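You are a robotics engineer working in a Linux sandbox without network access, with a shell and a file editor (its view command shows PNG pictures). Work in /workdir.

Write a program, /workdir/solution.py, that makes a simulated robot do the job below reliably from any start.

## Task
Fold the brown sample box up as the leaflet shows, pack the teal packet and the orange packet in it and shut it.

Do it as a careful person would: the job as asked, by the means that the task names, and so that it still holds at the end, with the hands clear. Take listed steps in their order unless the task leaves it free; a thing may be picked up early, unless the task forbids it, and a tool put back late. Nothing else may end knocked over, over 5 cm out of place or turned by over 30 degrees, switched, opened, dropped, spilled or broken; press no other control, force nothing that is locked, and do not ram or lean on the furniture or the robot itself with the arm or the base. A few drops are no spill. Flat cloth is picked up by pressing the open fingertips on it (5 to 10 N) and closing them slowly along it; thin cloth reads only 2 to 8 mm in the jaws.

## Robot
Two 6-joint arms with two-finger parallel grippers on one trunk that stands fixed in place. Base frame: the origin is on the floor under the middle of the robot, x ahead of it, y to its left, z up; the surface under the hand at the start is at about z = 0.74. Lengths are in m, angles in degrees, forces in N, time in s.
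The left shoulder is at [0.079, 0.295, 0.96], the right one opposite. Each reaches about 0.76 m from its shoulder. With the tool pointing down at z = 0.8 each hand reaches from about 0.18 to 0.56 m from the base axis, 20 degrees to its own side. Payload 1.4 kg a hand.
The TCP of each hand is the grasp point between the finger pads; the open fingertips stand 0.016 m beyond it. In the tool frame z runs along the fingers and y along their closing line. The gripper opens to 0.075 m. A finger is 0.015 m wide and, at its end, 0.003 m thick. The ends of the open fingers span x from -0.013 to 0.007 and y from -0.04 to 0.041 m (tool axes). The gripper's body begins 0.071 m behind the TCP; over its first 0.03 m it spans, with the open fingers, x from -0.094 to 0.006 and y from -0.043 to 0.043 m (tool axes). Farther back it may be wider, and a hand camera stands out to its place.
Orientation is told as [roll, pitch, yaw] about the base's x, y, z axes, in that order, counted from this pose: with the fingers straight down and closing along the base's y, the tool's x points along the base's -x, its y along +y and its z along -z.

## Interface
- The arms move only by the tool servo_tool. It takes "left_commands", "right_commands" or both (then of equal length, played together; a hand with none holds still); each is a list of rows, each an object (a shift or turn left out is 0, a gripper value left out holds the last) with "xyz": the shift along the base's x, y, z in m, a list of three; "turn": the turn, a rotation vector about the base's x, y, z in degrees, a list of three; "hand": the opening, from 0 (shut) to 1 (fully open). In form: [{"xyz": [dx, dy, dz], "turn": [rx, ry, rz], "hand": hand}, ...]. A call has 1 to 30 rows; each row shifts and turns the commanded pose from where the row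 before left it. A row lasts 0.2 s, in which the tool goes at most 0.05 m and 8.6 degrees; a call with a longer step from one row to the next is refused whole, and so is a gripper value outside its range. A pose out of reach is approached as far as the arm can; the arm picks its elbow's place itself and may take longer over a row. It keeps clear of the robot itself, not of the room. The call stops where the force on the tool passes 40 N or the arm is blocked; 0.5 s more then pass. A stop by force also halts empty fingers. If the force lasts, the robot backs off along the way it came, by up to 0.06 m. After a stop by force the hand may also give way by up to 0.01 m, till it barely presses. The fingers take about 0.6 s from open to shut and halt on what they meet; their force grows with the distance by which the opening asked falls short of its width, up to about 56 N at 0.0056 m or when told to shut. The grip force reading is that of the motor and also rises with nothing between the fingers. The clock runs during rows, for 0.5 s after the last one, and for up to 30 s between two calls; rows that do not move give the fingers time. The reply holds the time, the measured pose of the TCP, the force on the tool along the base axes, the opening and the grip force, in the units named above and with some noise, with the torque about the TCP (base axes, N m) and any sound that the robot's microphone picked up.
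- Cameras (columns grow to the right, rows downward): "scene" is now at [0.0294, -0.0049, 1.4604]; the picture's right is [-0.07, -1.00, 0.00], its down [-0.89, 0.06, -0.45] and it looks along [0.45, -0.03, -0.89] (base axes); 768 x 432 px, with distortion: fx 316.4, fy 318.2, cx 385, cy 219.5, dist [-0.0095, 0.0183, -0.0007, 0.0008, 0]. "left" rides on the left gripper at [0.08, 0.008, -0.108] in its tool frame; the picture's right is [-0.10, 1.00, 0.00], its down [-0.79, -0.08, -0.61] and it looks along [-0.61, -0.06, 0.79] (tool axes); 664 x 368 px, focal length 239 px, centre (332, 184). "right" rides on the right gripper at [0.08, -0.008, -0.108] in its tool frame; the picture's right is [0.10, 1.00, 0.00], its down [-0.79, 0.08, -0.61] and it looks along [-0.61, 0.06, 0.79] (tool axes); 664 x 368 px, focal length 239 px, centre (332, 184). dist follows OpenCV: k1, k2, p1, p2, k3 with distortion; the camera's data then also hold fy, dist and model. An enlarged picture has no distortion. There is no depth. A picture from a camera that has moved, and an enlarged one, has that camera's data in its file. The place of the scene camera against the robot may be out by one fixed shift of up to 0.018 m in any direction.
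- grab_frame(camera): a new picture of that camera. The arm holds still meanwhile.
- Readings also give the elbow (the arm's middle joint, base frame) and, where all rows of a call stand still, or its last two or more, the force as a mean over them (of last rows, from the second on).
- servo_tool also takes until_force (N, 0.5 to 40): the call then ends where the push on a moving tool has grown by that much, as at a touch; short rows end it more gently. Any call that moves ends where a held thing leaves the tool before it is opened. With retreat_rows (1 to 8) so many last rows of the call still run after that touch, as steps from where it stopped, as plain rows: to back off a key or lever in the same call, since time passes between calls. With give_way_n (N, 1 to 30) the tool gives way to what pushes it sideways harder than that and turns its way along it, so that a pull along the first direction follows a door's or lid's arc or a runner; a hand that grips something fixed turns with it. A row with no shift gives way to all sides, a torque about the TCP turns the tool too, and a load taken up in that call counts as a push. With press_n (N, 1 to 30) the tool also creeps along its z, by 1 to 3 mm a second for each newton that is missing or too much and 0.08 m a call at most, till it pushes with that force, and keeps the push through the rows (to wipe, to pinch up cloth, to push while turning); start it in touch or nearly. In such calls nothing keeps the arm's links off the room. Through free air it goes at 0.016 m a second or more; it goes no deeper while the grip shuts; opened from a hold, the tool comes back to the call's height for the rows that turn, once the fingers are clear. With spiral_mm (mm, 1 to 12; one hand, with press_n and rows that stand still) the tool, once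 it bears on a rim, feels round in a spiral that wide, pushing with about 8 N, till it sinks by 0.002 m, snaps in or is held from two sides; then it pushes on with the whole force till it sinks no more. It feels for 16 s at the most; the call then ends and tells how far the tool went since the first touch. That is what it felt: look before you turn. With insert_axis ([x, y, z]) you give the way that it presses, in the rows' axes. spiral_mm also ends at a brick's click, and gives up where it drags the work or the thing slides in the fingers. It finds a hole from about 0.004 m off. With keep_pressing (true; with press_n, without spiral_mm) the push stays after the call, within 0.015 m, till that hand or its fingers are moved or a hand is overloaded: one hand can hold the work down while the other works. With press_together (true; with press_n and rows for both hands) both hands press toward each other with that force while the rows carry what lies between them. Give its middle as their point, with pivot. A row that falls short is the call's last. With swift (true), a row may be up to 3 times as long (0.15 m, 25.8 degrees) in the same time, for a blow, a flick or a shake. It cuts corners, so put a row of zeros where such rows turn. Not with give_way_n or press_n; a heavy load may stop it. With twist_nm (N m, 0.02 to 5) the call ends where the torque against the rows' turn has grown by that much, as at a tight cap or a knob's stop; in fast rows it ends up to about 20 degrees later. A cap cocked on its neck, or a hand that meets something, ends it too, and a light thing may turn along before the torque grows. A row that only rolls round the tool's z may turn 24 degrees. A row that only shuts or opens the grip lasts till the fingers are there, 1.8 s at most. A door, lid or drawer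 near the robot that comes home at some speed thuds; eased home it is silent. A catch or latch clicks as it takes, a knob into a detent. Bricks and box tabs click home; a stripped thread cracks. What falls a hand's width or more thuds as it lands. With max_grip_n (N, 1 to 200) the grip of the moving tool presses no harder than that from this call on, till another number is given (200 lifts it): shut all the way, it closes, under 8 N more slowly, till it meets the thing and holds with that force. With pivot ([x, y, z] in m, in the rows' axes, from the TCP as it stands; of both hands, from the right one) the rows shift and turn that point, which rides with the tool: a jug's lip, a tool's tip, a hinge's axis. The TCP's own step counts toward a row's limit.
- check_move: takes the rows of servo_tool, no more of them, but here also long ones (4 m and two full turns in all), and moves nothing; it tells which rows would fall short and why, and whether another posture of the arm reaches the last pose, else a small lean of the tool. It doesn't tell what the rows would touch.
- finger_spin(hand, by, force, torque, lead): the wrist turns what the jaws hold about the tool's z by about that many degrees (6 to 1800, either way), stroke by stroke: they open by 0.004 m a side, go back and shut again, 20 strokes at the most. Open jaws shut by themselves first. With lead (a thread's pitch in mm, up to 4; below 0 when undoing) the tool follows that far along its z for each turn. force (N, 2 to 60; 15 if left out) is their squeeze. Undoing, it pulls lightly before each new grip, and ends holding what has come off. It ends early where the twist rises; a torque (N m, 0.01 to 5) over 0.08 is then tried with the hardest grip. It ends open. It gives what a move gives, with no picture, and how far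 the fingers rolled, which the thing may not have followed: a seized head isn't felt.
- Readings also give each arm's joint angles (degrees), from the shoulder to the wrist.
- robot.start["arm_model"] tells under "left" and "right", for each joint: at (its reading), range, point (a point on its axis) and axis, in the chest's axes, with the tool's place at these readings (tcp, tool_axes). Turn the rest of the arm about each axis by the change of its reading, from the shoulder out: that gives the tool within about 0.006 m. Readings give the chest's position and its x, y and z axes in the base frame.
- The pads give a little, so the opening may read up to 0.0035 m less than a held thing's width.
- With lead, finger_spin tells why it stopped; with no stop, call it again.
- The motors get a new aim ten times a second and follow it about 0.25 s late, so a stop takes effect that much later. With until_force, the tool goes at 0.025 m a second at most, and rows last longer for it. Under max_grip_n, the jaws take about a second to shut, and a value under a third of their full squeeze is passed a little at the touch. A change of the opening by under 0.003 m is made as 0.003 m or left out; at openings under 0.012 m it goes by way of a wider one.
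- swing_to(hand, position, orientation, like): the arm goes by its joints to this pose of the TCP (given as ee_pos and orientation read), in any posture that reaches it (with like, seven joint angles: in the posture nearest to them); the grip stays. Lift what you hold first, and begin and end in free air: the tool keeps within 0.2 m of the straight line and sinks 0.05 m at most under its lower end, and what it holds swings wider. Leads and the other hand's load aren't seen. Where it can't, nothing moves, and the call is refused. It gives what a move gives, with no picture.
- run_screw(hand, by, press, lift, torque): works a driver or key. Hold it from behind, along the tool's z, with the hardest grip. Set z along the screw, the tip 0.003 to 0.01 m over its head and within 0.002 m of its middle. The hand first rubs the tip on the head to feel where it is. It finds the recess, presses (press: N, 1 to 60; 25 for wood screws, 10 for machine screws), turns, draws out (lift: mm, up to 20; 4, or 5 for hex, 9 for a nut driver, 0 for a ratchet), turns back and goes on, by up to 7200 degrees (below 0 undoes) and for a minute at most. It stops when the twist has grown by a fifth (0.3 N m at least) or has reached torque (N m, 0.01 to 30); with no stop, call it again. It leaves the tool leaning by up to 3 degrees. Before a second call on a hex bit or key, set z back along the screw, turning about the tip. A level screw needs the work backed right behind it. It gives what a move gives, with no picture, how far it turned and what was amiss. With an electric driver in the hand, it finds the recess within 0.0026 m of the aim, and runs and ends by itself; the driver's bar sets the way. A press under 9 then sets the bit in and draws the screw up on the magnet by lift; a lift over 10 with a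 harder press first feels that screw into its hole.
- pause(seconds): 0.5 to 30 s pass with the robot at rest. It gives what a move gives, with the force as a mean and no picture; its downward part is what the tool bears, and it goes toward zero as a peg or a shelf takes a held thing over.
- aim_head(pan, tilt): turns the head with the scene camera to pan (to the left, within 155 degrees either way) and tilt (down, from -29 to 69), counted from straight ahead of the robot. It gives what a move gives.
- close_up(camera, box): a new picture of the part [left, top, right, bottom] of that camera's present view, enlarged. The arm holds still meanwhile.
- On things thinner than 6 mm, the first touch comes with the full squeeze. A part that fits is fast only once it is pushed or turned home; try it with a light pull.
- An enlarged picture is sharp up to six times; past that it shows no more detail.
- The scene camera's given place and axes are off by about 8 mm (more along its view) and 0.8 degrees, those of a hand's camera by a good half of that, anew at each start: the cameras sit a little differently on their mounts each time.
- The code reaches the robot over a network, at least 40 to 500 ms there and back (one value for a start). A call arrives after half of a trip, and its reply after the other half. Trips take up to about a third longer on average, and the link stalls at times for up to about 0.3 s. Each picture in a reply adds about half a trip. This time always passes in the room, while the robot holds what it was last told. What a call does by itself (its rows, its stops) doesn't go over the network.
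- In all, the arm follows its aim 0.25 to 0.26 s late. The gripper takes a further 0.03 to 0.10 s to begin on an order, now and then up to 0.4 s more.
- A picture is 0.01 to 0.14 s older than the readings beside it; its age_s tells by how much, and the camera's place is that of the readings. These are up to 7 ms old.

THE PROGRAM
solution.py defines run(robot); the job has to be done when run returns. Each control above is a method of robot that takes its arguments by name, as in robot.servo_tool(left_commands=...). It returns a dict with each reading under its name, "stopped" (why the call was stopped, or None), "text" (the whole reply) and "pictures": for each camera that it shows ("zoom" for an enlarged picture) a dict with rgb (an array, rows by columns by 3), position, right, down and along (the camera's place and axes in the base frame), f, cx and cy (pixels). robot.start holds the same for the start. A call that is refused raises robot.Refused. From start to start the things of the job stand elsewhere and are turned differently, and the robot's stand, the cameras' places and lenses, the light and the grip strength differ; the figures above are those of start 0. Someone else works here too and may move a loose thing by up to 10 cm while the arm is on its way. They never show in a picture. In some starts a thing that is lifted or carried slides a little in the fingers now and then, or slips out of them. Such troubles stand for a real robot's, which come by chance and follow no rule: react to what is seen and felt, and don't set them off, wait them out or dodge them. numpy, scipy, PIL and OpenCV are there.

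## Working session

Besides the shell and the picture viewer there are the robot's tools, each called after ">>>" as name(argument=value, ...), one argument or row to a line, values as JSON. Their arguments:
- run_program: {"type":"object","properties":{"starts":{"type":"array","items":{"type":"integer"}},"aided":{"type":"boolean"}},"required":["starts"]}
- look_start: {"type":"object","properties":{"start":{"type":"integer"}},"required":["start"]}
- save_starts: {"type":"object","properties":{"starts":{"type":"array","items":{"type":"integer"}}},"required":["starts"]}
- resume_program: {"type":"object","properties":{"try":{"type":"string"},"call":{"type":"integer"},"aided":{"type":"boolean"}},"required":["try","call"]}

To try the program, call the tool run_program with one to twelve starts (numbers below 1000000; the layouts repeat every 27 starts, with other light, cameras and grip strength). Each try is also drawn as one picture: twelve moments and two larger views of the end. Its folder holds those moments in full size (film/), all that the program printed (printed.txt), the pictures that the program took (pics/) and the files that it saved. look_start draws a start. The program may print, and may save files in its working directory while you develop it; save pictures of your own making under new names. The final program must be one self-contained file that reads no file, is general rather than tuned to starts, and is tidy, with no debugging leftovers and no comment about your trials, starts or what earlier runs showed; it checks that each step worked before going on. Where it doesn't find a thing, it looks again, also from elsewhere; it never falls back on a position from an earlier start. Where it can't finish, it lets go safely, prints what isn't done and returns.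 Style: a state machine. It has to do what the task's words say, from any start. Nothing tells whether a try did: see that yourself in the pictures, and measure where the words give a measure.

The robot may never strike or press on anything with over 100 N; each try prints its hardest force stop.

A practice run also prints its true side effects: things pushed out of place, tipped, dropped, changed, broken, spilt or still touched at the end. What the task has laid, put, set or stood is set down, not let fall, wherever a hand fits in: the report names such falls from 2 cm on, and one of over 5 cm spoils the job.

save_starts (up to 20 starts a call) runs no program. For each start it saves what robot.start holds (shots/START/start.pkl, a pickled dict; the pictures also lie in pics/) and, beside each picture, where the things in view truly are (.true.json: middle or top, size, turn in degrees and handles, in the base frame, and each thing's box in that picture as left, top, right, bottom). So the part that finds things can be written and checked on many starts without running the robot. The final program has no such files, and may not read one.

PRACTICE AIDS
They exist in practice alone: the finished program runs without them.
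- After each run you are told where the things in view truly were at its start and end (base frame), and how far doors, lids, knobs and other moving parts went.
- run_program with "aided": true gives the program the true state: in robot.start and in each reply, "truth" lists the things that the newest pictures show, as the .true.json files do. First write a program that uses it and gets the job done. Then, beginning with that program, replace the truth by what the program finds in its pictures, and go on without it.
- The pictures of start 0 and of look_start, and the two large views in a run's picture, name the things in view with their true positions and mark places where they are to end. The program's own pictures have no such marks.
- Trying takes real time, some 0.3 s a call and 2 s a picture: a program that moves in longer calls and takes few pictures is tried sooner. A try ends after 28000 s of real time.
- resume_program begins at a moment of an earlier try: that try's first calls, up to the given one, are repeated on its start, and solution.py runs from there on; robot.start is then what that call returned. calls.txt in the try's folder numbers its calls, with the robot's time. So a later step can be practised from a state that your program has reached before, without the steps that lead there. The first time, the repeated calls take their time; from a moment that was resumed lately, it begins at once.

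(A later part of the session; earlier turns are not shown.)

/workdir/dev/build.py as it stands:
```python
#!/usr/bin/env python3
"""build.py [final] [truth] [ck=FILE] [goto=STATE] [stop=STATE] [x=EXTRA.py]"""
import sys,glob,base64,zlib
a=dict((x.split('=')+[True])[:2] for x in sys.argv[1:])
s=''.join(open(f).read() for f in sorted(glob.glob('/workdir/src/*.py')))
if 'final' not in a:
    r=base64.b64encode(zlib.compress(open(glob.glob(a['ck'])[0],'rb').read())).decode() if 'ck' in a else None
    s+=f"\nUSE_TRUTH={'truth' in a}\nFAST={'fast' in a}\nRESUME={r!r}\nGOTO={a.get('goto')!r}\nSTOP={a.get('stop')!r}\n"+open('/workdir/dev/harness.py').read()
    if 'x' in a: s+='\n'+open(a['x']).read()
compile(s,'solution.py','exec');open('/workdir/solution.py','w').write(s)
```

>>> resume_program(
  try="050_start0",
  call=511,
  aided=true,
)

```text
start 0: the program ran to its end; ended at 1948 s after 298 calls; force stops 0; side effects: none; picture: runs/064_start0/film.png
truly, at the start (base frame, m): brown sample box middle [0.386, -0.034, 0.741], turned -114.0 degrees; teal packet middle [0.317, 0.179, 0.749], turned -1.0 degrees; brown sample box inside top [0.388, -0.035, 0.743], turned -114.0 degrees; orange packet middle [0.532, 0.175, 0.749], turned -48.0 degrees; brown sample box right side middle [0.348, -0.122, 0.741], turned to -0.0 degrees (shut 90.0, open 0.0); brown sample box right front ear middle [0.268, -0.086, 0.741], turned to -0.0 degrees (shut 90.0, open 0.0); spool of white cord middle [0.45, 0.31, 0.763], turned 180.0 degrees; brown sample box front wall middle [0.308, 0.0, 0.741], turned to -0.0 degrees (shut 90.0, open 0.0); brown sample box wall top middle [0.283, 0.011, 0.741], turned to -0.0 degrees (shut 90.0, open 0.0);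 brown sample box right back ear middle [0.426, -0.156, 0.741], turned to 0.0 degrees (shut 90.0, open 0.0); brown sample box inner wall middle [0.258, 0.022, 0.741], turned to 0.0 degrees (shut 90.0, open 0.0); brown sample box left front ear middle [0.345, 0.088, 0.741], turned to -0.0 degrees (shut 90.0, open 0.0); brown sample box back wall middle [0.465, -0.069, 0.741], turned to -0.0 degrees (shut 90.0, open 0.0); brown sample box left side middle [0.425, 0.053, 0.741], turned to -0.0 degrees (shut 90.0, open 0.0); brown sample box left back ear middle [0.503, 0.019, 0.741], turned to 0.0 degrees (shut 90.0, open 0.0); brown sample box right lid wing middle [0.507, -0.18, 0.741], turned to 0.0 degrees (shut 90.0, open 0.0)
truly, at the end (base frame, m): brown sample box middle [0.408, -0.039, 0.741], turned 161.0 degrees; brown sample box wall top middle [0.427, 0.017, 0.79], turned to 84.0 degrees (shut 90.0, open 0.0); brown sample box lid middle [0.405, -0.045, 0.789], turned to 93.2 degrees (shut 90.0, open 0.0); brown sample box front wall middle [0.428, 0.02, 0.766], turned to 89.4 degrees (shut 90.0, open 0.0); brown sample box back wall middle [0.387, -0.098, 0.766], turned to 87.5 degrees (shut 90.0, open 0.0); brown sample box inner wall middle [0.425, 0.013, 0.766], turned to 95.1 degrees (shut 90.0, open 0.0); brown sample box lid flap middle [0.424, 0.009, 0.769], turned to 86.4 degrees (shut 90.0, open 0.0); brown sample box right back ear middle [0.347, -0.079, 0.765], turned to 89.4 degrees (shut 90.0, open 0.0); brown sample box left lid wing middle [0.467, -0.063, 0.771], turned to 100.7 degrees (shut 90.0, open 0.0); brown sample box right lid wing middle [0.346, -0.022, 0.771], turned to 101.3 degrees (shut 90.0, open 0.0); brown sample box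 left side middle [0.476, -0.062, 0.766], turned to 89.3 degrees (shut 90.0, open 0.0); brown sample box right side middle [0.34, -0.015, 0.766], turned to 90.0 degrees (shut 90.0, open 0.0); spool of white cord middle [0.45, 0.31, 0.763], turned 180.0 degrees; leaflet middle [0.807, 0.088, 0.873], turned -86.0 degrees
truly, parts that move: brown sample box right side turns from 90 (shut) to 0 (open) degrees: -0 at the start, -0 to 90.1 on the way, 90 at the end; brown sample box right front ear turns from 90 (shut) to 0 (open) degrees: -0 at the start, -0 to 89.6 on the way, 89.6 at the end; brown sample box front wall turns from 90 (shut) to 0 (open) degrees: -0 at the start, -0 to 89.5 on the way, 89.4 at the end; brown sample box wall top turns from 90 (shut) to 0 (open) degrees: -0 at the start, -0 to 84 on the way, 84 at the end; brown sample box right back ear turns from 90 (shut) to 0 (open) degrees: 0 at the start, 0 to 90 on the way, 89.4 at the end; brown sample box inner wall turns from 90 (shut) to 0 (open) degrees: 0 at the start, 0 to 98.2 on the way, 95.1 at the end; brown sample box left front ear turns from 90 (shut) to 0 (open) degrees: -0 at the start, -0 to 89.6 on the way, 89.6 at the end; brown sample box back wall turns from 90 (shut) to 0 (open) degrees: -0 at the start, -0 to 90.5 on the way, 87.5 at the end
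=53 w+=102 w-=103
   ?? settle right left 2.9mm 0.5deg [-0.2 -0.4  0.1 -0.2  0.  -0.1]
 [629] look: expected (380,-61) yaw -30.0 b=36 fl=53 w+=102 w-=103 
        truth    (386,-65) yaw -30.7 b=36 fl=53 w+=102 w-=103
 [629] pinch left wing- (19, 0, -60, 1)
 [634] look: expected (386,-65) yaw -30.7 b=36 fl=53 w+=102 w-=103 
        truth    (386,-65) yaw -30.7 b=36 fl=53 w+=102 w-=103
 [642] held 15 (394,-57) yaw -30.2 tilt 36 b=36 l=67 fl=53 w+=102 w-=103
 [649] look: expected (386,-65) yaw -30.7 b=36 l=38 fl=53 w+=102 w-=103 
        truth    (388,-66) yaw -30.7 b=37 l=38 fl=53 w+=102 w-=101
=== 649 t=1674 pack
 [656] carry to [ 0.38  -0.061] 150
 [656] pinch right side+ (23, 0, -15, 1)
 [661] look: expected (388,-66) yaw -30.7 b=37 l=38 fl=53 w+=102 w-=101 
        truth    (388,-66) yaw -30.7 b=37 l=38 fl=53 w+=102 w-=101
 [675] look: expected (383,-62) yaw -156.2 b=37 l=38 fl=53 w+=102 w-=101 
        truth    (385,-57) yaw -155.8 b=37 l=37 fl=53 w+=102 w-=101
 [675] pinch right side+ (23, -25, -15, -1)
 [681] look: expected (385,-57) yaw -155.8 b=37 l=37 fl=53 w+=102 w-=101 
        truth    (385,-57) yaw -155.8 b=37 l=37 fl=53 w+=102 w-=101
 [691] look: expected (380,-61) yaw 150.0 b=37 l=37 fl=53 w+=102 w-=101 
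        truth    (392,-56) yaw 150.2 b=37 l=37 fl=53 w+=102 w-=101
 [708] look: expected (392,-56) yaw 150.2 b=37 l=37 fl=53 w+=102 w-=101 
        truth    (392,-56) yaw 150.2 b=37 l=37 fl=53 w+=102 w-=101
 [719] look: expected (392,-56) yaw 150.2 b=37 l=37 fl=53 w+=102 w-=101 
        truth    (392,-56) yaw 150.1 b=37 l=37 fl=53 w+=102 w-=101
=== 719 t=1800 pack
 [748] look: expected (392,-56) yaw 150.1 b=37 l=37 fl=53 w+=102 w-=101 
        truth    (392,-56) yaw 150.1 b=37 l=37 fl=53 w+=102 w-=101
 [760] look: expected (392,-56) yaw 150.1 b=37 l=37 fl=53 w+=102 w-=101 
        truth    (394,-56) yaw 149.8 b=37 l=37 fl=53 w+=102 w-=101
=== 760 t=1869 shut
 [766] look: expected (394,-56) yaw 149.8 b=37 l=37 fl=53 w+=102 w-=101 
        truth    (394,-56) yaw 149.8 b=37 l=37 fl=53 w+=102 w-=101
   ?? settle left left 17.7mm 2.9deg [-0.   0.1  2.4  0.4 -0.   0.1]
 [786] look: expected (394,-56) yaw 149.8 b=89 l=63 fl=53 w+=102 w-=101 
        truth    (404,-46) yaw 154.5 b=90 l=59 fl=53 w+=102 w-=101
 [793] insist [ 9. -3. -6.] lead 20 (405,-38) yaw 159.7 b=89 l=59 fl=114 w+=102 w-=101
 [809] look: expected (404,-46) yaw 154.5 b=88 l=85 fl=90 w+=102 w-=101 
        truth    (408,-39) yaw 161.2 b=88 l=93 fl=86 w+=101 w-=101
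=== 809 t=1947 end
```

```bash
cd /workdir; head -c 2600 runs/064_start0/printed.txt; cat /tmp/dry.txt
```

```text
=== 511 t=1416 square_wing
 [518] look: expected (394,-59) yaw -61.0 tilt 36 b=36 w+=85 w-=83 
        truth    (395,-59) yaw -60.4 tilt 36 b=36 w+=85 w-=82
   ?? settle right left 4.7mm 0.8deg [ 0.  -0.1 -0.5  0.4  0.8  0. ]
 [527] insist [11.  1. 10.] lead 15 (395,-59) yaw -60.4 tilt 36 b=36 w+=172 w-=82
 [528] held 4 (395,-59) yaw -60.4 tilt 36 b=36 w+=172 w-=82
 [534] look: expected (395,-59) yaw -60.4 tilt 36 b=36 w+=93 w-=82 
        truth    (395,-59) yaw -60.4 tilt 36 b=36 w+=102 w-=82
 [541] look: expected (395,-59) yaw -60.4 tilt 36 b=36 w+=102 w-=82 
        truth    (395,-59) yaw -60.4 tilt 36 b=36 w+=102 w-=82
 [550] insist [-6. -0.  5.] lead 15 (396,-59) yaw -60.4 tilt 36 b=36 w+=102 w-=172
 [551] held 4 (396,-59) yaw -60.4 tilt 36 b=36 w+=102 w-=172
 [557] look: expected (395,-59) yaw -60.4 tilt 36 b=36 w+=102 w-=93 
        truth    (396,-59) yaw -60.4 tilt 36 b=36 w+=102 w-=103
=== 557 t=1510 lay_flat
 [557] pinch right side- (23, 0, 45, -1)
 [562] look: expected (396,-59) yaw -60.4 tilt 36 b=36 w+=102 w-=103 
        truth    (396,-59) yaw -60.4 tilt 36 b=36 w+=102 w-=103
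 [574] look: expected (386,-65) yaw -60.4 b=36 w+=102 w-=103 
        truth    (389,-68) yaw -60.2 b=36 w+=102 w-=103
=== 574 t=1537 bend_flap
 [574] carry to [ 0.38  -0.061] -45
 [574] pinch right side+ (23, 0, 0, 1)
 [579] look: expected (389,-68) yaw -60.2 b=36 w+=102 w-=103 
        truth    (389,-68) yaw -60.2 b=36 w+=102 w-=103
   ?? settle right left 2.8mm 0.4deg [-0.3 -0.   0.3 -0.   0.  -0. ]
 [593] look: expected (380,-61) yaw -45.0 b=36 w+=102 w-=103 
        truth    (383,-63) yaw -45.2 b=36 w+=102 w-=103
 [593] pinch left flap (22, -5, 45, -1)
 [598] look: expected (383,-63) yaw -45.2 b=36 w+=102 w-=103 
        truth    (383,-63) yaw -45.2 b=36 w+=102 w-=103
 [610] look: expected (383,-63) yaw -45.2 b=36 fl=52 w+=102 w-=103 
        truth    (385,-64) yaw -45.8 b=36 fl=53 w+=102 w-=103
=== 610 t=1594 bend_lid
 [610] carry to [ 0.38  -0.061] -30
 [610] pinch right side+ (23, 0, 0, 1)
 [615] look: expected (385,-64) yaw -45.8 b=36 fl=53 w+=102 w-=103 
        truth    (385,-64) yaw -45.8 b=36 fl=53 w+=102 w-=103
   ?? settle right left 2.9mm 0.5deg [-0.2 -0.4  0.1 -0.2  0.  -0.1]
 [629] look: expected (380,-61) yaw -30.0 b=36 fl=53 w+=102 w-=103 
        truth    (386,-65) yaw -30.7 b=36 fl=53 w+=102 w-=103
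 [629] pinch left wing- (19, 0, -60, 1)
 [634] look: expected (386,-65) yaw -30.7 b=36 fl=53 w+=102 w-=103 
        truth    (386,-65) yaw -30.7 b=36 fl=53 w+=102 w-=103
 [642] held 15 (394,-57) yaw -30.2 tilt 36 b=36 l=67 fl=53 w+=102 w-=103
 [649] look0 [ 0.21 -0.18]  s1: s1:R s2:RL sq:L sq:>(38,-6,-90)RR ear:>(38,-6,-105)RR ear:>(42,-6,-105)RR ear:>(42,-6,-120)RR ear:>(42,-6,-165)RR fr:>(42,-6,-150)RR lock: bk:R w:R w:>(38,-6,-75)RL W: lay_flat:L fl:>(38,-6,-45)RL lid:L pack:>(38,-2,-30)R pack: FAIL there is no place for the carton that suits the next step ['pack', 'arrange'] (390,-20) yaw -33.0 b=38 l=38 fl=52 w+=93 w-=93 | 40s carries 9
1 [ 0.16 -0.23]  s1: s1:R s2:RL sq:R sq:>(38,-7,-105)RL ear:R ear:>(38,-7,-120)RR ear:>(42,-7,-135)RR ear:>(42,-7,-165)RR fr:>(42,-15,-165)RR lock:>(42,-11,-165)R bk:R w:R w:>(38,-11,-30)RL W:>(38,-11,-60)R lay_flat:R fl:>(38,-11,-45)RL lid:>(38,-7,-30)RL pack: pack: shut: press_home: | 65s carries 10
2 [ 0.31 -0.33]  s1: s1:R s2:RL sq:R sq:>(38,-17,-135)RL ear:R ear:R ear:>(42,-17,-135)RR ear:>(38,-21,-165)RR fr:R lock:>(38,-21,-180)R bk:>(38,-21,-165)RR w:>(38,-21,-150)RR w:>(42,-21,-30)RR W:>(38,-21,-60)R[31s] lay_flat:R fl:>(38,-21,-45)RL lid:>(38,-21,-180)RR pack:DRAG pack:>(38,-21,-165)R pack: shut: press_home: | 77s carries 11
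3 [ 0.26 -0.28]  s1: s1:R s2:RL sq:R sq:>(42,-16,-135)RL ear:R ear:R ear:R ear:>(42,-16,-165)RR fr:R lock: bk:R w:R w:>(46,-16,-30)RR FAIL the right arm cannot reach that far ['raise_wing', 'bend_on_lid', 'prepare', 'grasp', 'take', 'take', 'follow', 'path_through'] (458,-163) yaw -38.7 b=38 w+=58 | 14s carries 3
4 [ 0.21 -0.28]  s1: s1: s1:R s2:>(44,-14,175)RRR FAIL the left hand has no good grip on the side- ['second_side', 'carry', 'carry', 'grasp'] (435,-142) yaw 152.3 s-=50 | 3s carries 1
5 [ 0.26 -0.28]  s1: s1:R s2:RL sq:R sq:>(42,-12,-135)RL ear:R ear:R ear:R ear:>(38,-12,-150)RR fr:>(38,-16,-165)RR lock: bk:R w:>(38,-16,-150)RR w:>(38,-16,-30)RL W:>(38,-16,-60)R lay_flat:R fl:>(38,-16,-45)RL lid:>(38,-8,-30)RL pack:DRAG pack:>(38,-8,-150)R pack: shut: press_home: | 48s carries 9
6 [ 0.26 -0.18]  s1: s1:R s2:RL sq:R sq:>(42,-6,-120)RL ear:R ear:R ear:R ear:>(38,-6,-150)RR fr:>(38,-6,165)RL lock: bk:>(38,-2,-135)RR w:R w:>(38,-2,-90)RL W: lay_flat:L fl:>(38,-2,-45)RL lid:>(38,-2,-30)RL pack:>(42,2,-30)R pack: shut: press_home: | 51s carries 8
7 [ 0.26 -0.28]  s1: s1:R s2:RL sq:R sq:>(42,-16,-135)RL ear:R ear:R ear:R ear:>(42,-16,-165)RR fr:R lock: bk:R w:>(42,-16,-150)RR w:>(42,-20,-30)RR W:>(38,-20,-60)R lay_flat:R fl:>(38,-20,-45)RL lid:>(38,-20,-180)RR pack:DRAG pack:>(38,-16,-180)R pack: shut: press_home: | 51s carries 8
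8 [ 0.16 -0.18]  s1: s1:R s2:RL sq:R sq:>(38,-6,-105)RL ear:R ear:>(38,-6,-120)RR ear:>(42,-10,-120)RR ear:>(42,-10,-165)RR fr:>(42,-6,-150)RR lock: bk:R w:R w:>(38,-2,-60)RL W: lay_flat:R fl:>(38,-2,-45)RL lid:L pack: FAIL there is no place for the carton that suits the next step ['pack', 'arrange'] (383,-34) yaw -38.7 b=38 l=38 fl=52 w+=93 w-=93 | 41s carries 7
9 [ 0.21 -0.23]  s1: s1: s1:R s2:>(38,-11,-80)RRL sq:R sq:>(38,-7,-105)RL FAIL the left arm cannot reach that far ['square_side', 'overbend', 'lead', 'follow', 'path_through'] (376,-69) yaw -98.4 s+=86 s-=50 | 4s carries 2
10 [ 0.21 -0.23]  s1: s1:R s2:RL sq:L sq:>(42,-11,-105)RR ear:R ear:R ear:>(42,-11,-120)RR ear:>(38,-11,-150)RR fr:>(38,-15,-165)RR lock:>(38,-15,-150)R bk:R w:R w:>(38,-7,-75)RL W: lay_flat:L fl:>(38,-7,-45)RL lid:>(38,-7,-30)RL pack:>(42,-3,165)RR pack: shut: press_home: | 50s carries 9
11 [ 0.31 -0.28]  s1: s1: s1:R s2:>(42,-16,-90)RRL sq:R sq:>(42,-16,-135)RL ear:R ear:R ear:R ear:>(42,-16,-165)RR fr:R lock: bk:>(42,-16,-150)RR w:R w:>(38,-8,-75)RL W: lay_flat:L fl:>(38,-8,-45)RL lid:>(38,-8,-30)RL pack: FAIL there is no room to take the orange packet ['pack', 'draw_near'] (379,-77) yaw -31.8 b=38 l=38 fl=52 w+=93 w-=93 | 21s carries 7
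```

View /workdir/runs/064_start0/film.png

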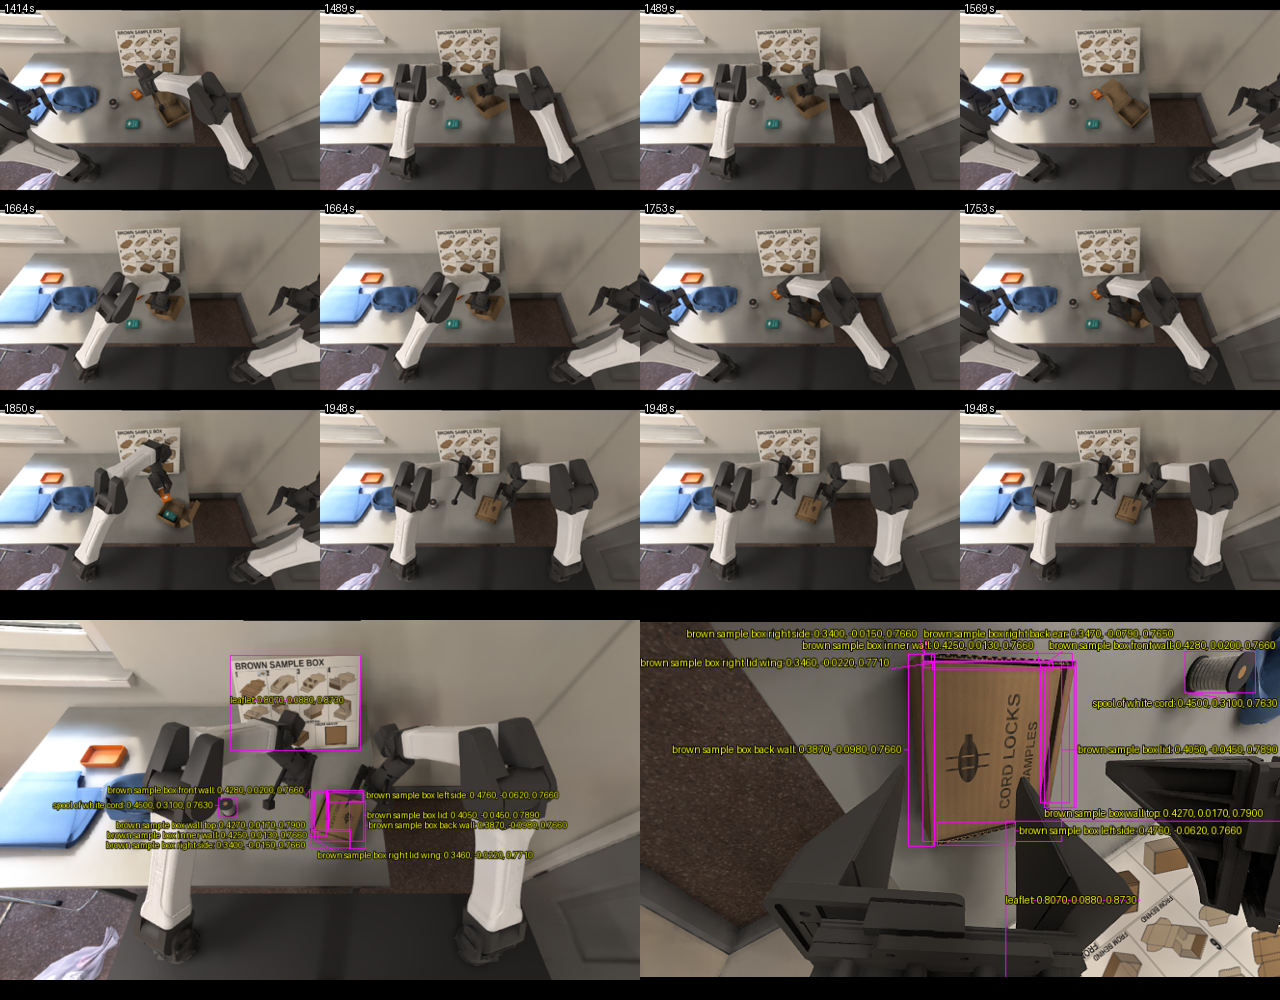

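```bash
cd /workdir; python3 dev/build.py truth
```

```text
(no output)
```

>>> run_program(
  starts=[1,5],
  aided=true,
)

```text
start 1: the program ran to its end; ended at 9 s after 8 calls; force stops 0; side effects: none; picture: runs/065_start1/film.png
truly, at the start (base frame, m): brown sample box middle [0.345, -0.058, 0.741], turned -70.0 degrees; teal packet middle [0.31, 0.196, 0.749], turned 116.0 degrees; brown sample box inside top [0.346, -0.057, 0.743], turned -70.0 degrees; orange packet middle [0.488, 0.175, 0.749], turned -108.0 degrees; spool of white cord middle [0.4, 0.26, 0.763], turned 180.0 degrees; brown sample box front wall middle [0.264, -0.087, 0.741], turned to -0.0 degrees (shut 90.0, open 0.0); brown sample box right side middle [0.377, -0.148, 0.741], turned to -0.0 degrees (shut 90.0, open 0.0); brown sample box right front ear middle [0.295, -0.177, 0.741], turned to -0.0 degrees (shut 90.0, open 0.0); brown sample box wall top middle [0.238, -0.096, 0.741], turned to -0.0 degrees (shut 90.0, open 0.0); brown sample box inner wall middle [0.213, -0.105, 0.741], turned to 0.0 degrees (shut 90.0, open 0.0); brown sample box back wall middle [0.425, -0.028, 0.741], turned to -0.0 degrees (shut 90.0, open 0.0); brown sample box left side middle [0.312, 0.032, 0.741], turned to -0.0 degrees (shut 90.0, open 0.0); brown sample box left front ear middle [0.23, 0.002, 0.741], turned to -0.0 degrees (shut 90.0, open 0.0); brown sample box right back ear middle [0.457, -0.118, 0.741], turned to 0.0 degrees (shut 90.0, open 0.0); brown sample box left back ear middle [0.392, 0.061, 0.741], turned to 0.0 degrees (shut 90.0, open 0.0); brown sample box left lid wing middle [0.475, 0.079, 0.741], turned to 0.0 degrees (shut 90.0, open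 0.0)
truly, at the end (base frame, m): brown sample box middle [0.345, -0.058, 0.741], turned -70.0 degrees; teal packet middle [0.31, 0.196, 0.749], turned 116.0 degrees; brown sample box inside top [0.346, -0.057, 0.743], turned -70.0 degrees; orange packet middle [0.488, 0.175, 0.749], turned -108.0 degrees; blue shorts middle [0.444, 0.531, 0.773], its own corners (two of the hem, then the upper outer ends) [[0.398, 0.541, 0.741], [0.407, 0.412, 0.741], [0.512, 0.412, 0.746], [0.537, 0.561, 0.742]], the middle of its top edge [0.464, 0.455, 0.741], 18% lying open; spool of white cord middle [0.4, 0.26, 0.763], turned 180.0 degrees; brown sample box right front ear middle [0.295, -0.177, 0.741], turned to -0.0 degrees (shut 90.0, open 0.0); brown sample box right side middle [0.377, -0.148, 0.741], turned to -0.0 degrees (shut 90.0, open 0.0)
truly, parts that move: brown sample box front wall turns from 90 (shut) to 0 (open) degrees: -0 at the start, -0 to -0 on the way, -0 at the end; brown sample box right side turns from 90 (shut) to 0 (open) degrees: -0 at the start, -0 to -0 on the way, -0 at the end; brown sample box right front ear turns from 90 (shut) to 0 (open) degrees: -0 at the start, -0 to -0 on the way, -0 at the end; brown sample box wall top turns from 90 (shut) to 0 (open) degrees: -0 at the start, -0 to -0 on the way, -0 at the end; brown sample box inner wall turns from 90 (shut) to 0 (open) degrees: 0 at the start, 0 to 0 on the way, 0 at the end; brown sample box back wall turns from 90 (shut) to 0 (open) degrees: -0 at the start, -0 to -0 on the way, -0 at the end; brown sample box left side turns from 90 (shut) to 0 (open) degrees: -0 at the start, -0 to -0 on the way, -0 at the end; brown sample box left front ear turns from 90 (shut) to 0 (open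) degrees: -0 at the start, -0 to -0 on the way, -0 at the end
=== 6 t=5 calibrate
FAIL Trouble('servo_tool was refused: 1.0026666666666668 is not a number from 0 to 1') ['new:2058', 'calibrate:1520', 'travel:1262', 'drive:948', 'play:916', 'call:904']
     l err [-99.2 459.3 106.2] [ 30.9  18.5 -19.9] w 0.0752 F [3.9, 2.3, 1.0]
     r err [ 3.5 -4.  -2.7] [-0.5  0.3 -0.2] w 0.0752 F [4.2, -2.8, 0.7]

start 5: the program ran to its end; ended at 750 s after 330 calls; force stops 0; side effects: sample box front is still touched; sample box inner is still touched; picture: runs/065_start5/film.png
truly, at the start (base frame, m): brown sample box middle [0.483, -0.129, 0.741], turned -102.0 degrees; teal packet middle [0.351, 0.112, 0.749], turned 103.0 degrees; brown sample box inside top [0.484, -0.13, 0.743], turned -102.0 degrees; orange packet middle [0.535, 0.099, 0.749], turned 63.0 degrees; brown sample box inner wall middle [0.346, -0.099, 0.741], turned to 0.0 degrees (shut 90.0, open 0.0); brown sample box wall top middle [0.372, -0.105, 0.741], turned to -0.0 degrees (shut 90.0, open 0.0); brown sample box front wall middle [0.399, -0.111, 0.741], turned to -0.0 degrees (shut 90.0, open 0.0); brown sample box right front ear middle [0.377, -0.204, 0.741], turned to -0.0 degrees (shut 90.0, open 0.0); brown sample box left front ear middle [0.418, -0.017, 0.741], turned to -0.0 degrees (shut 90.0, open 0.0); brown sample box right side middle [0.462, -0.223, 0.741], turned to -0.0 degrees (shut 90.0, open 0.0); brown sample box left side middle [0.503, -0.036, 0.741], turned to -0.0 degrees (shut 90.0, open 0.0); spool of white cord middle [0.5, 0.21, 0.763], turned 180.0 degrees; brown sample box back wall middle [0.567, -0.148, 0.741], turned to -0.0 degrees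 (shut 90.0, open 0.0); brown sample box right back ear middle [0.546, -0.241, 0.741], turned to 0.0 degrees (shut 90.0, open 0.0); brown sample box left back ear middle [0.586, -0.054, 0.741], turned to 0.0 degrees (shut 90.0, open 0.0); brown sample box lid middle [0.645, -0.165, 0.741], turned to -0.0 degrees (shut 90.0, open 0.0)
truly, at the end (base frame, m): brown sample box middle [0.401, -0.177, 0.802], turned -167.0 degrees; teal packet middle [0.351, 0.112, 0.749], turned 103.0 degrees; brown sample box inside top [0.401, -0.179, 0.804], turned -167.0 degrees; orange packet middle [0.535, 0.099, 0.749], turned 63.0 degrees; brown sample box front wall middle [0.383, -0.119, 0.827], turned to 90.3 degrees (shut 90.0, open 0.0); brown sample box inner wall middle [0.384, -0.125, 0.83], turned to 116.3 degrees (shut 90.0, open 0.0); brown sample box wall top middle [0.38, -0.123, 0.852], turned to 63.4 degrees (shut 90.0, open 0.0); brown sample box right front ear middle [0.342, -0.131, 0.82], turned to 89.8 degrees (shut 90.0, open 0.0); brown sample box left side middle [0.467, -0.162, 0.839], turned to 88.1 degrees (shut 90.0, open 0.0); brown sample box right side middle [0.328, -0.195, 0.813], turned to 88.1 degrees (shut 90.0, open 0.0); brown sample box left back ear middle [0.454, -0.224, 0.834], turned to 92.5 degrees (shut 90.0, open 0.0); brown sample box right back ear middle [0.367, -0.245, 0.818], turned to 90.0 degrees (shut 90.0, open 0.0); brown sample box back wall middle [0.421, -0.261, 0.801], turned to -0.6 degrees (shut 90.0, open 0.0); brown sample box lid middle [0.439, -0.339, 0.799], turned to -0.4 degrees (shut 90.0, open 0.0); brown sample box left lid wing middle [0.521, -0.323, 0.814], turned to 0.4 degrees (shut 90.0, open 0.0);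 brown sample box right lid wing middle [0.359, -0.36, 0.784], turned to 1.3 degrees (shut 90.0, open 0.0)
truly, parts that move: brown sample box inner wall turns from 90 (shut) to 0 (open) degrees: 0 at the start, 0 to 116.3 on the way, 116.3 at the end; brown sample box wall top turns from 90 (shut) to 0 (open) degrees: -0 at the start, -0 to 72.5 on the way, 63.4 at the end; brown sample box front wall turns from 90 (shut) to 0 (open) degrees: -0 at the start, -0 to 91 on the way, 90.3 at the end; brown sample box right front ear turns from 90 (shut) to 0 (open) degrees: -0 at the start, -13.6 to 148.6 on the way, 89.8 at the end; brown sample box left front ear turns from 90 (shut) to 0 (open) degrees: -0 at the start, -12.4 to 156.1 on the way, 89.8 at the end; brown sample box right side turns from 90 (shut) to 0 (open) degrees: -0 at the start, -0 to 142.9 on the way, 88.1 at the end; brown sample box left side turns from 90 (shut) to 0 (open) degrees: -0 at the start, -0 to 142.4 on the way, 88.1 at the end; brown sample box back wall turns from 90 (shut) to 0 (open) degrees: -0 at the start, -0.7 to 4.6 on the way, -0.6 at the end
2] look: expected (411,-168) yaw -141.2 s+=86 fe+=89 be+=91 s-=85 fe-=93 
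        truth    (411,-168) yaw -141.2 s+=86 fe+=89 be+=91 s-=85 fe-=93
 [251] look: expected (420,-158) yaw -165.0 s+=86 fe+=89 be+=91 s-=85 fe-=93 
        truth    (423,-162) yaw -166.0 s+=85 fe+=89 be+=91 s-=85 fe-=93
 [251] pinch right back ear- (45, -6, 75, 1)
 [257] look: expected (423,-162) yaw -166.0 s+=85 fe+=89 be+=91 s-=85 fe-=93 
        truth    (423,-162) yaw -166.0 s+=85 fe+=89 be+=91 s-=85 fe-=93
 [266] held 15 (425,-160) yaw -163.6 tilt 1 s+=85 fe+=89 be+=91 s-=91 fe-=93 be-=156
 [273] look: expected (423,-162) yaw -166.0 s+=85 fe+=89 be+=91 s-=89 fe-=93 be-=86 
        truth    (424,-161) yaw -166.1 s+=85 fe+=89 be+=91 s-=86 fe-=93 be-=93
=== 273 t=644 raise_front
 [273] pinch right side+ (23, 25, 45, -1)
 [278] look: expected (424,-161) yaw -166.1 s+=85 fe+=89 be+=91 s-=86 fe-=93 be-=93 
        truth    (424,-161) yaw -166.1 s+=85 fe+=89 be+=91 s-=86 fe-=93 be-=93
 [283] held 10 (409,-103) yaw -168.4 tilt 88 s+=82 fe+=89 be+=91 s-=85 fe-=92 be-=93 f=88
 [289] look: expected (424,-161) yaw -166.1 s+=85 fe+=89 be+=91 s-=86 fe-=93 be-=93 f=49 
        truth    (422,-159) yaw -166.6 s+=84 fe+=88 be+=91 s-=85 fe-=92 be-=93 f=49
=== 289 t=684 lock_front
 [295] look: expected (422,-159) yaw -166.6 s+=84 fe+=88 be+=91 s-=85 fe-=92 be-=93 f=49 
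        truth    (422,-159) yaw -166.5 s+=84 fe+=88 be+=91 s-=85 fe-=92 be-=93 f=49
 [305] insist [-6.  8. -5.] lead 24 (423,-159) yaw -166.7 s+=87 fe+=92 be+=91 s-=87 fe-=92 be-=93 f=89 t=72 i=53
   !! 307 servo_tool ['stopped in row 3 (left hand): the held thing left the tool; the comman']
   !! 308 servo_tool ['stopped in row 1 (left hand): the held thing left the tool; the comman']
 [310] insist [-2. -3. -1.] lead 3 (421,-158) yaw -165.5 tilt 1 s+=87 fe+=92 be+=91 s-=87 fe-=92 be-=93 f=90 t=60 i=88
 [315] insist [-5. -0. -5.] lead 21 (423,-163) yaw -166.7 s+=88 fe+=92 be+=90 s-=88 fe-=92 be-=93 f=90 t=65 i=93
   ?? settle left left 5.3mm 0.6deg [ 0.  -0.1  1.1 -0.4 -0.1  0. ]
 [329] look: expected (422,-159) yaw -166.5 be+=91 be-=93 
        truth    (401,-177) yaw -166.9 tilt 10 be+=90 be-=92
=== 329 t=746 lay_flat
 [329] pinch left side+ (23, 0, -30, 1)
FAIL Trouble('no free way for the left arm') ['lay_flat:1562', 'grasp:1342', 'take:2061', 'take:1322', 'travel:1261', 'route:881']
     l err [-1.3 -0.5 -4.7] [ 0.2  0.3 -0. ] w 0.0084 F [-0.1, 1.2, -3.0]
     r err [ 3.1 -0.4 13.3] [ 0.4 -0.7 -0.1] w 0.075 F [1.5, 0.7, -4.8]
```

```bash
cd /workdir; tail -n +13 /tmp/dry.txt
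```

```text
12 [ 0.31 -0.13]  s1: s1:R s2:RL sq:L sq:>(42,-5,-90)RR ear:>(42,-5,-105)RR ear:R ear:>(42,-5,-120)RR ear:>(42,-5,-165)RR fr:>(38,-1,-180)RL lock: bk:>(38,15,165)RL w:>(38,15,-150)RR w:>(38,15,-60)LL W:>(38,7,-90)R[31s] lay_flat:L fl:>(38,7,-45)RL lid:>(38,3,-30)RL pack:DRAG pack: pack: shut: press_home: | 71s carries 11
13 [ 0.21 -0.18]  s1: s1:R s2:RL sq:L sq:>(42,-2,-90)RR ear:>(42,-2,-105)RR ear:R ear:>(42,-2,-120)RR ear:>(38,-2,-150)RR fr:>(42,-6,-150)RR lock: bk:R w:R w:>(38,-2,-90)RL W: lay_flat:L fl:>(38,-2,-45)RL lid:>(38,-2,-30)RL pack:DRAG pack:>(38,-2,-150)R pack: shut: press_home: | 50s carries 9
14 [ 0.26 -0.28]  s1: s1: s1:R s2:RL sq:R sq:>(42,-16,-135)RL ear:R ear:R ear:R ear:>(42,-16,-165)RR fr:R lock: bk:R w:R w:>(38,-16,-30)RL W:>(38,-16,-60)R lay_flat:R fl:>(38,-16,-45)RL lid:>(38,-8,-30)RL pack:DRAG pack:>(46,0,165)RL pack: shut: press_home: | 53s carries 7
15 [ 0.21 -0.28]  s1: s1:R s2:>(42,-12,-80)RRL FAIL no free way for the left arm ['second_side', 'grasp', 'take', 'take', 'travel', 'route'] (438,-117) yaw -79.9 tilt 18 s+=50 | 6s carries 1
16 [ 0.26 -0.28]  s1: s1:R s2:RL sq:R sq:>(38,-12,-120)RL ear:R ear:R ear:>(42,-8,-120)RR ear:>(38,-12,-150)RR fr:>(38,-16,-165)RR lock: bk:R w:>(38,-16,-150)RR w:>(38,-16,-30)RL W:>(38,-16,-60)R lay_flat:L fl:>(38,-16,-45)RL lid:>(38,-8,-30)RL pack:DRAG pack:>(38,-8,-150)R pack: shut: press_home: | 48s carries 10
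17 [ 0.21 -0.28]  s1: s1: s1:R s2:RL sq:R sq:>(38,-12,-120)RL ear:R ear:R ear:>(42,-8,-120)RR ear:>(42,-8,-165)RR fr:>(42,-16,-165)RR lock: bk:R w:R w:>(38,-16,-30)RL W:>(38,-16,-60)R lay_flat:L fl:>(38,-16,-45)RL lid:>(38,-8,-30)RL pack:>(38,-8,-150)R pack: shut: press_home: | 54s carries 9
18 [ 0.31 -0.28]  s1: s1:R s2:RL sq:R sq:>(42,-16,-135)RL ear:R ear:R ear:R ear:>(38,-12,-150)RR fr:>(38,-16,-165)RR lock: bk:R w:R w:>(38,-8,-75)RL W:>(38,-8,-90)R lay_flat:L fl:>(38,-8,-150)RR lid:>(38,-8,-165)RR pack: pack: shut: press_home: | 31s carries 7
19 [ 0.16 -0.23]  s1: s1: s1:R s2:RL sq:R sq:>(38,-7,-105)RL ear:R ear:>(38,-7,-120)RR ear:>(38,-7,-150)RR ear:R fr:>(38,-15,-165)RR lock:>(38,-15,-150)R bk:R w:R w:>(38,-15,-30)RL W:>(38,-15,-60)R lay_flat:R fl:>(38,-15,-45)RL lid:>(38,-7,-30)RL pack:>(38,-7,150)RR pack: shut: press_home: | 50s carries 10
20 [ 0.31 -0.28]  s1: s1:R s2:RL sq:R sq:>(42,-16,-135)RL ear:R ear:R ear:R ear:>(42,-16,-165)RR fr:R lock: bk:R w:R w:>(42,-20,-30)RR W:>(38,-20,-60)R lay_flat:R fl:>(38,-20,-45)RL lid:>(38,-8,-30)RL pack:DRAG pack:DRAG pack:>(38,-8,-150)R pack: shut: press_home: | 54s carries 7
21 [ 0.26 -0.18]  s1: s1:R s2:RL sq:L sq:>(42,-6,-90)RR ear:>(42,-6,-105)RR ear:R ear:>(42,-6,-120)RR ear:>(42,-6,-165)RR fr:>(42,-6,-150)RR lock: bk:>(38,-2,-135)RR w:R w:>(38,-2,-90)RL W: lay_flat:L fl:>(38,-2,-45)RL lid:>(38,-2,-30)RL pack:DRAG pack:>(38,6,165)RL pack: shut: press_home: | 65s carries 10
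22 [ 0.21 -0.18]  s1: s1:R s2:RL sq:R sq:>(38,-6,-105)RL ear:R ear:>(42,-6,-105)RR ear:>(42,-6,-120)RR ear:>(38,-6,-150)RR fr:>(42,-6,-150)RR lock: bk:>(38,-2,-135)RR w:R w:>(38,-2,-60)RL W: lay_flat:R fl:>(38,-2,-45)RL lid:>(38,-2,-30)RL pack:>(38,-2,150)L pack: shut: press_home: | 53s carries 10
23 [ 0.16 -0.23]  s1: s1:R s2:>(44,-9,175)RRR FAIL the left hand has no good grip on the side- ['second_side', 'carry', 'carry', 'grasp'] (452,-90) yaw 145.5 s-=50 | 1s carries 1
24 [ 0.16 -0.13]  s1: s1:R s2:RL sq:R sq:>(38,3,-90)RL ear:>(38,3,-105)RR ear:>(38,3,-75)RL ear:L ear:>(38,-1,-120)RR fr:>(42,3,-180)RL lock: bk:>(42,15,165)RL w:>(38,11,-150)RR w:>(38,11,-30)LL W:>(38,11,-90)R[26s] lay_flat:L fl:>(38,7,-45)RL lid:>(38,7,-15)RL pack:DRAG pack:>(38,11,165)L pack: shut: press_home: | 89s carries 12
25 [ 0.16 -0.13]  s1: s1:R s2:RL sq:L sq:>(38,-1,-90)RR ear:R ear:>(38,-1,-120)RR ear:>(42,-5,-120)RR ear:>(42,-5,-165)RR fr:>(38,-1,-180)RL lock: bk:>(38,15,165)RL w:>(38,15,-150)RR w:>(42,3,-75)LL W:>(38,3,-75)R lay_flat:L fl:>(38,3,-45)RL lid:>(38,3,-30)RL pack:>(38,3,-15)R pack: shut: press_home: | 44s carries 12
26 [ 0.21 -0.18]  s1:R s2:>(44,-4,175)RRR FAIL the left hand has no good grip on the side- ['second_side', 'carry', 'carry', 'grasp'] (441,-41) yaw 156.5 s-=50 | 1s carries 1
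```

```bash
cd /workdir; cut -c1-200 runs/065_start5/printed.txt | grep -v expected | head -70; tail -20 runs/065_start5/calls.txt | cut -c1-260
```

```text
=== 6 t=5 calibrate
  cal 19 L [ 0.2  0.8 -0.7  1.1  1.6 -0.3] [ 1.  -2.   2.9] R [ 0.1 -0.8  1.9 -3.6  1.  -2.4] [-2.4 -4.8 -6.5] head [-11.9   9.5   6.9] miss [1.1 2.4 3.4 4.8 1.7 2.9 2.4 3.2 3.3 1.8 3.2 4.6 4.1 2.5 1.
 [49] blank (484,-128) yaw -101.9  | T (483,-129) yaw -102.0 
=== 49 t=114 first_side
        truth    (443,-181) yaw -99.3 
=== 59 t=135 first_side
 [59] pinch right side+ (23, -20, -10, 1)
        truth    (443,-181) yaw -99.3 
        truth    (446,-148) yaw -99.2 s+=50
=== 76 t=158 second_side
 [76] pinch right side+ (23, 0, -15, 1)
        truth    (446,-148) yaw -99.2 s+=50
        truth    (453,-150) yaw -97.1 tilt 19 s+=44 b=2 l=2
 [91] pinch left side- (23, 0, 40, -1)
        truth    (453,-151) yaw -97.0 tilt 19 s+=44 b=2 l=2
        truth    (439,-162) yaw -96.9 s+=48 s-=49
=== 112 t=211 square_side
 [112] pinch right side+ (28, 0, -20, 1)
        truth    (439,-162) yaw -96.9 s+=48 s-=49
 [124] held 60 (438,-166) yaw -97.9 s+=143 fe+=-14 be+=-14 s-=49
        truth    (438,-166) yaw -97.4 s+=85 s-=49
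=== 131 t=306 square_side
 [131] carry to [ 0.42  -0.158] -135
 [131] pinch right side+ (23, 0, 0, 1)
        truth    (438,-166) yaw -97.4 s+=85 s-=49
        truth    (423,-164) yaw -135.8 s+=84 s-=48
 [148] pinch left side- (28, 0, 30, -1)
        truth    (423,-164) yaw -135.8 s+=84 s-=48
 [164] held 60 (423,-166) yaw -136.6 tilt 1 s+=84 s-=142 fe-=-12 be-=-13
        truth    (421,-165) yaw -135.8 s+=84 s-=85
=== 171 t=421 turn_ear
 [171] pinch right back ear+ (45, 0, -75, 1)
        truth    (421,-165) yaw -135.8 s+=84 s-=85
 [188] held 15 (411,-160) yaw -135.1 tilt 2 s+=91 be+=152 s-=85 f=2
        truth    (416,-163) yaw -136.6 s+=86 be+=91 s-=85
=== 195 t=477 turn_ear
 [195] pinch right front ear- (45, 6, -60, -1)
        truth    (416,-163) yaw -136.6 s+=86 be+=91 s-=85
 [211] held 15 (419,-158) yaw -140.2 s+=85 be+=91 s-=91 fe-=156
        truth    (417,-161) yaw -137.9 s+=85 be+=91 s-=85 fe-=94
=== 218 t=529 turn_ear
 [218] pinch right front ear+ (45, -6, 90, -1)
        truth    (417,-161) yaw -137.9 s+=85 be+=91 s-=85 fe-=94
 [230] held 15 (422,-170) yaw -142.3 s+=88 fe+=149 be+=91 s-=85 fe-=93
        truth    (411,-168) yaw -141.2 s+=86 fe+=89 be+=91 s-=85 fe-=93
=== 237 t=576 turn_ear
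 [237] carry to [ 0.42  -0.158] -165
 [237] pinch right side+ (23, 0, 0, 1)
        truth    (411,-168) yaw -141.2 s+=86 fe+=89 be+=91 s-=85 fe-=93
        truth    (423,-162) yaw -166.0 s+=85 fe+=89 be+=91 s-=85 fe-=93
 [251] pinch right back ear- (45, -6, 75, 1)
        truth    (423,-162) yaw -166.0 s+=85 fe+=89 be+=91 s-=85 fe-=93
 [266] held 15 (425,-160) yaw -163.6 tilt 1 s+=85 fe+=89 be+=91 s-=91 fe-=93 be-=156
        truth    (424,-161) yaw -166.1 s+=85 fe+=89 be+=91 s-=86 fe-=93 be-=93
=== 273 t=644 raise_front
 [273] pinch right side+ (23, 25, 45, -1)
        truth    (424,-161) yaw -166.1 s+=85 fe+=89 be+=91 s-=86 fe-=93 be-=93
 [283] held 10 (409,-103) yaw -168.4 tilt 88 s+=82 fe+=89 be+=91 s-=85 fe-=92 be-=93 f=88
        truth    (422,-159) yaw -166.6 s+=84 fe+=88 be+=91 s-=85 fe-=92 be-=93 f=49
=== 289 t=684 lock_front
        truth    (422,-159) yaw -166.5 s+=84 fe+=88 be+=91 s-=85 fe-=92 be-=93 f=49
 [305] insist [-6.  8. -5.] lead 24 (423,-159) yaw -166.7 s+=87 fe+=92 be+=91 s-=87 fe-=92 be-=93 f=89 t=72 i=53
   !! 307 servo_tool ['stopped in row 3 (left hand): the held thing left the tool; the comman']
   !! 308 servo_tool ['stopped in row 1 (left hand): the held thing left the tool; the comman']
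 [310] insist [-2. -3. -1.] lead 3 (421,-158) yaw -165.5 tilt 1 s+=87 fe+=92 be+=91 s-=87 fe-=92 be-=93 f=90 t=60 i=88
 [315] insist [-5. -0. -5.] lead 21 (423,-163) yaw -166.7 s+=88 fe+=92 be+=90 s-=88 fe-=92 be-=93 f=90 t=65 i=93
   ?? settle left left 5.3mm 0.6deg [ 0.  -0.1  1.1 -0.4 -0.1  0. ]
        truth    (401,-177) yaw -166.9 tilt 10 be+=90 be-=92
=== 329 t=746 lay_flat
 [329] pinch left side+ (23, 0, -30, 1)
311 725.5 s servo_tool
312 726.6 s servo_tool
313 727.5 s servo_tool
314 728.7 s servo_tool
315 729.8 s servo_tool
316 731.3 s servo_tool
317 732.8 s servo_tool
318 734.4 s servo_tool
319 736.2 s servo_tool
320 738.0 s servo_tool
321 738.9 s servo_tool
322 739.8 s servo_tool
323 740.7 s servo_tool
324 741.6 s servo_tool
325 744.3 s servo_tool
326 745.9 s servo_tool
327 746.1 s close_up
328 746.5 s grab_frame
329 746.8 s grab_frame
330 750.1 s servo_tool
```

View /workdir/runs/065_start5/film.png

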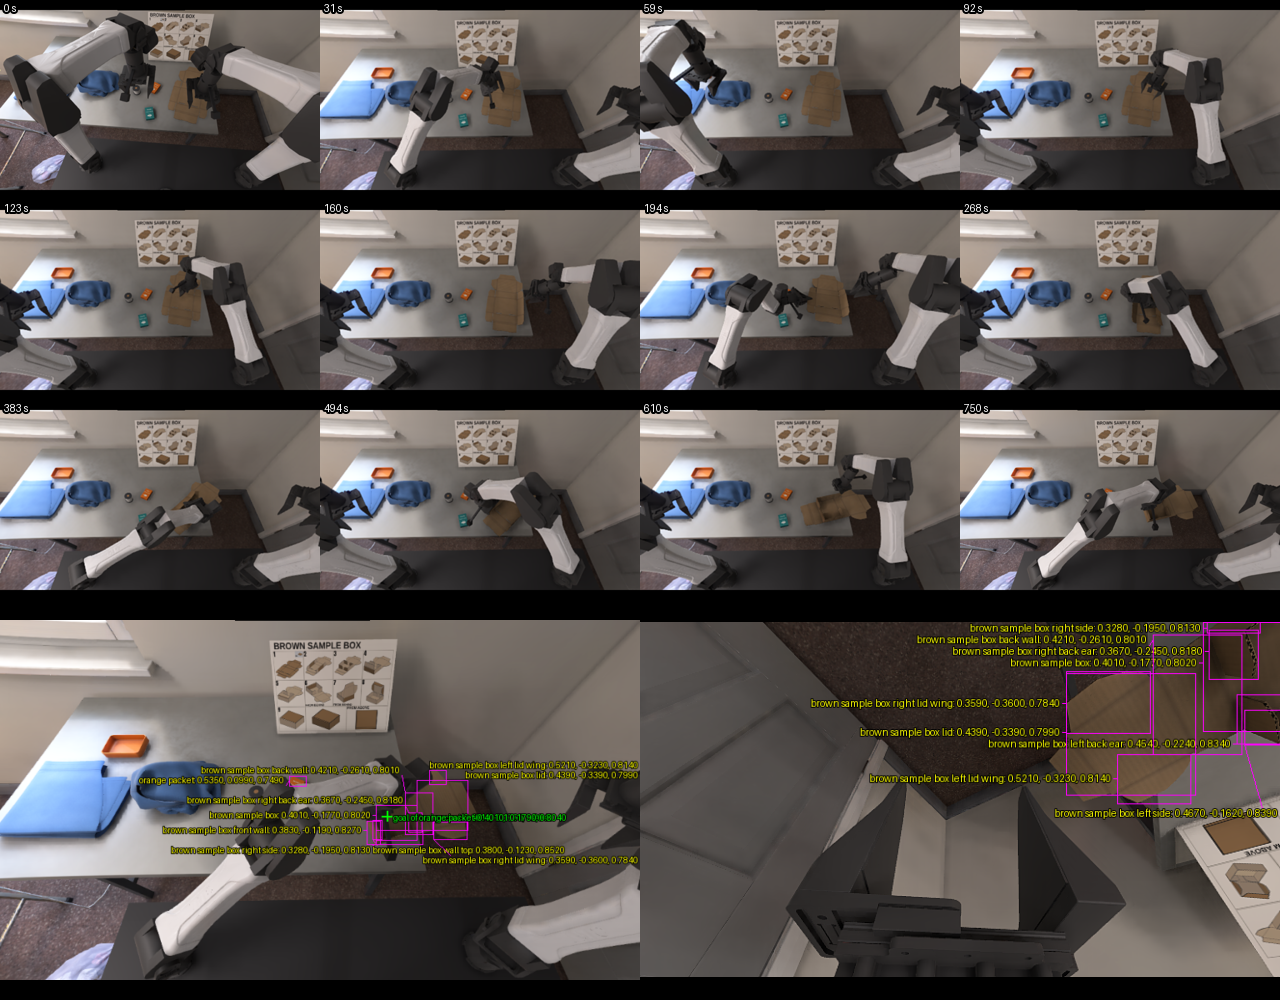

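```bash
cd /workdir; grep -n "def lock\|def front\|def inner" src_v1/*.py; awk '/def lock/,/return self.back/' src_v1/*job*.py | head -80; grep -B8 -A6 click runs/050_start0/printed.txt | cut -c1-220 | head -50
```

```text
src_v1/i_job.py:262:    def front(self):
src_v1/i_job.py:267:    def inner(self):
 [310 t=784] grip 0.0458 | T (0.470,-0.046,0.741) yaw -149.4 tilt 0.0 s+=84 fe+=86 be+=86 s-=86 fe-=90 be-=87 f=50 t=1 i=1 w+=1
 [315 t=796] stage 46 [-5.  7. -7.] [  0.  -0. -23.] | T (0.470,-0.046,0.741) yaw -149.5 tilt 0.0 s+=90 fe+=93 be+=86 s-=91 fe-=93 be-=87 f=91 t=98 i=26 w+=1
 [316 t=798] grip 0.0304 | T (0.470,-0.046,0.741) yaw -149.5 tilt 0.0 s+=90 fe+=92 be+=86 s-=91 fe-=92 be-=87 f=91 t=98 i=50 w+=1
 [319 t=802] stage 32 [-4. -3. -4.] [ 0. -0. -6.] | T (0.470,-0.046,0.741) yaw -149.5 tilt 0.0 s+=90 fe+=90 be+=86 s-=91 fe-=91 be-=87 f=90 t=98 i=48 w+=1
   !! 320 servo_tool ['stopped in row 2 (left hand): the held thing left the tool; the comman']
 [325 t=809] stage 26 [-3. -5.  1.] [  0.  -0. -20.] | T (0.470,-0.046,0.741) yaw -149.4 tilt 0.0 s+=90 fe+=90 be+=86 s-=91 fe-=90 be-=87 f=90 t=98 i=58 w+=1
 [326 t=811] squeezed 0.0088 | T (0.471,-0.048,0.741) yaw -150.0 tilt 0.0 s+=89 fe+=90 be+=86 s-=90 fe-=90 be-=87 f=90 t=72 i=108 w+=1
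   ?? settle left left 5.8mm 0.4deg [-0.   0.4  0.6 -0.6  0.2 -0. ]
   !! 335 servo_tool ['heard: click, click']
 [335 t=824] clicks 2 | T (0.472,-0.048,0.741) yaw -149.9 tilt 0.0 s+=89 fe+=90 be+=86 s-=90 fe-=90 be-=87 f=90 t=81 i=98 w+=1
 [336] look d=4mm (0.472,-0.049,0.741) yaw -149.8 tilt 0.0 s+=89 fe+=90 be+=86 s-=90 fe-=90 be-=87 f=90 t=81 i=98 w+=1
=== 336 t=826 back
 [336 t=826] arrange (array([ 0.38 , -0.061]), -135) 1.42 
 [336 t=826] pinch right side+ 2.0 (23, 0, 0, 1) 
 [338] look d=0mm (0.472,-0.049,0.741) yaw -149.8 tilt 0.0 s+=89 fe+=90 be+=86 s-=90 fe-=90 be-=87 f=90 t=81 i=98 w+=1
   ?? settle right left 2.6mm 0.3deg [-0.2  0.   0.3  0.  -0.  -0.2]
```

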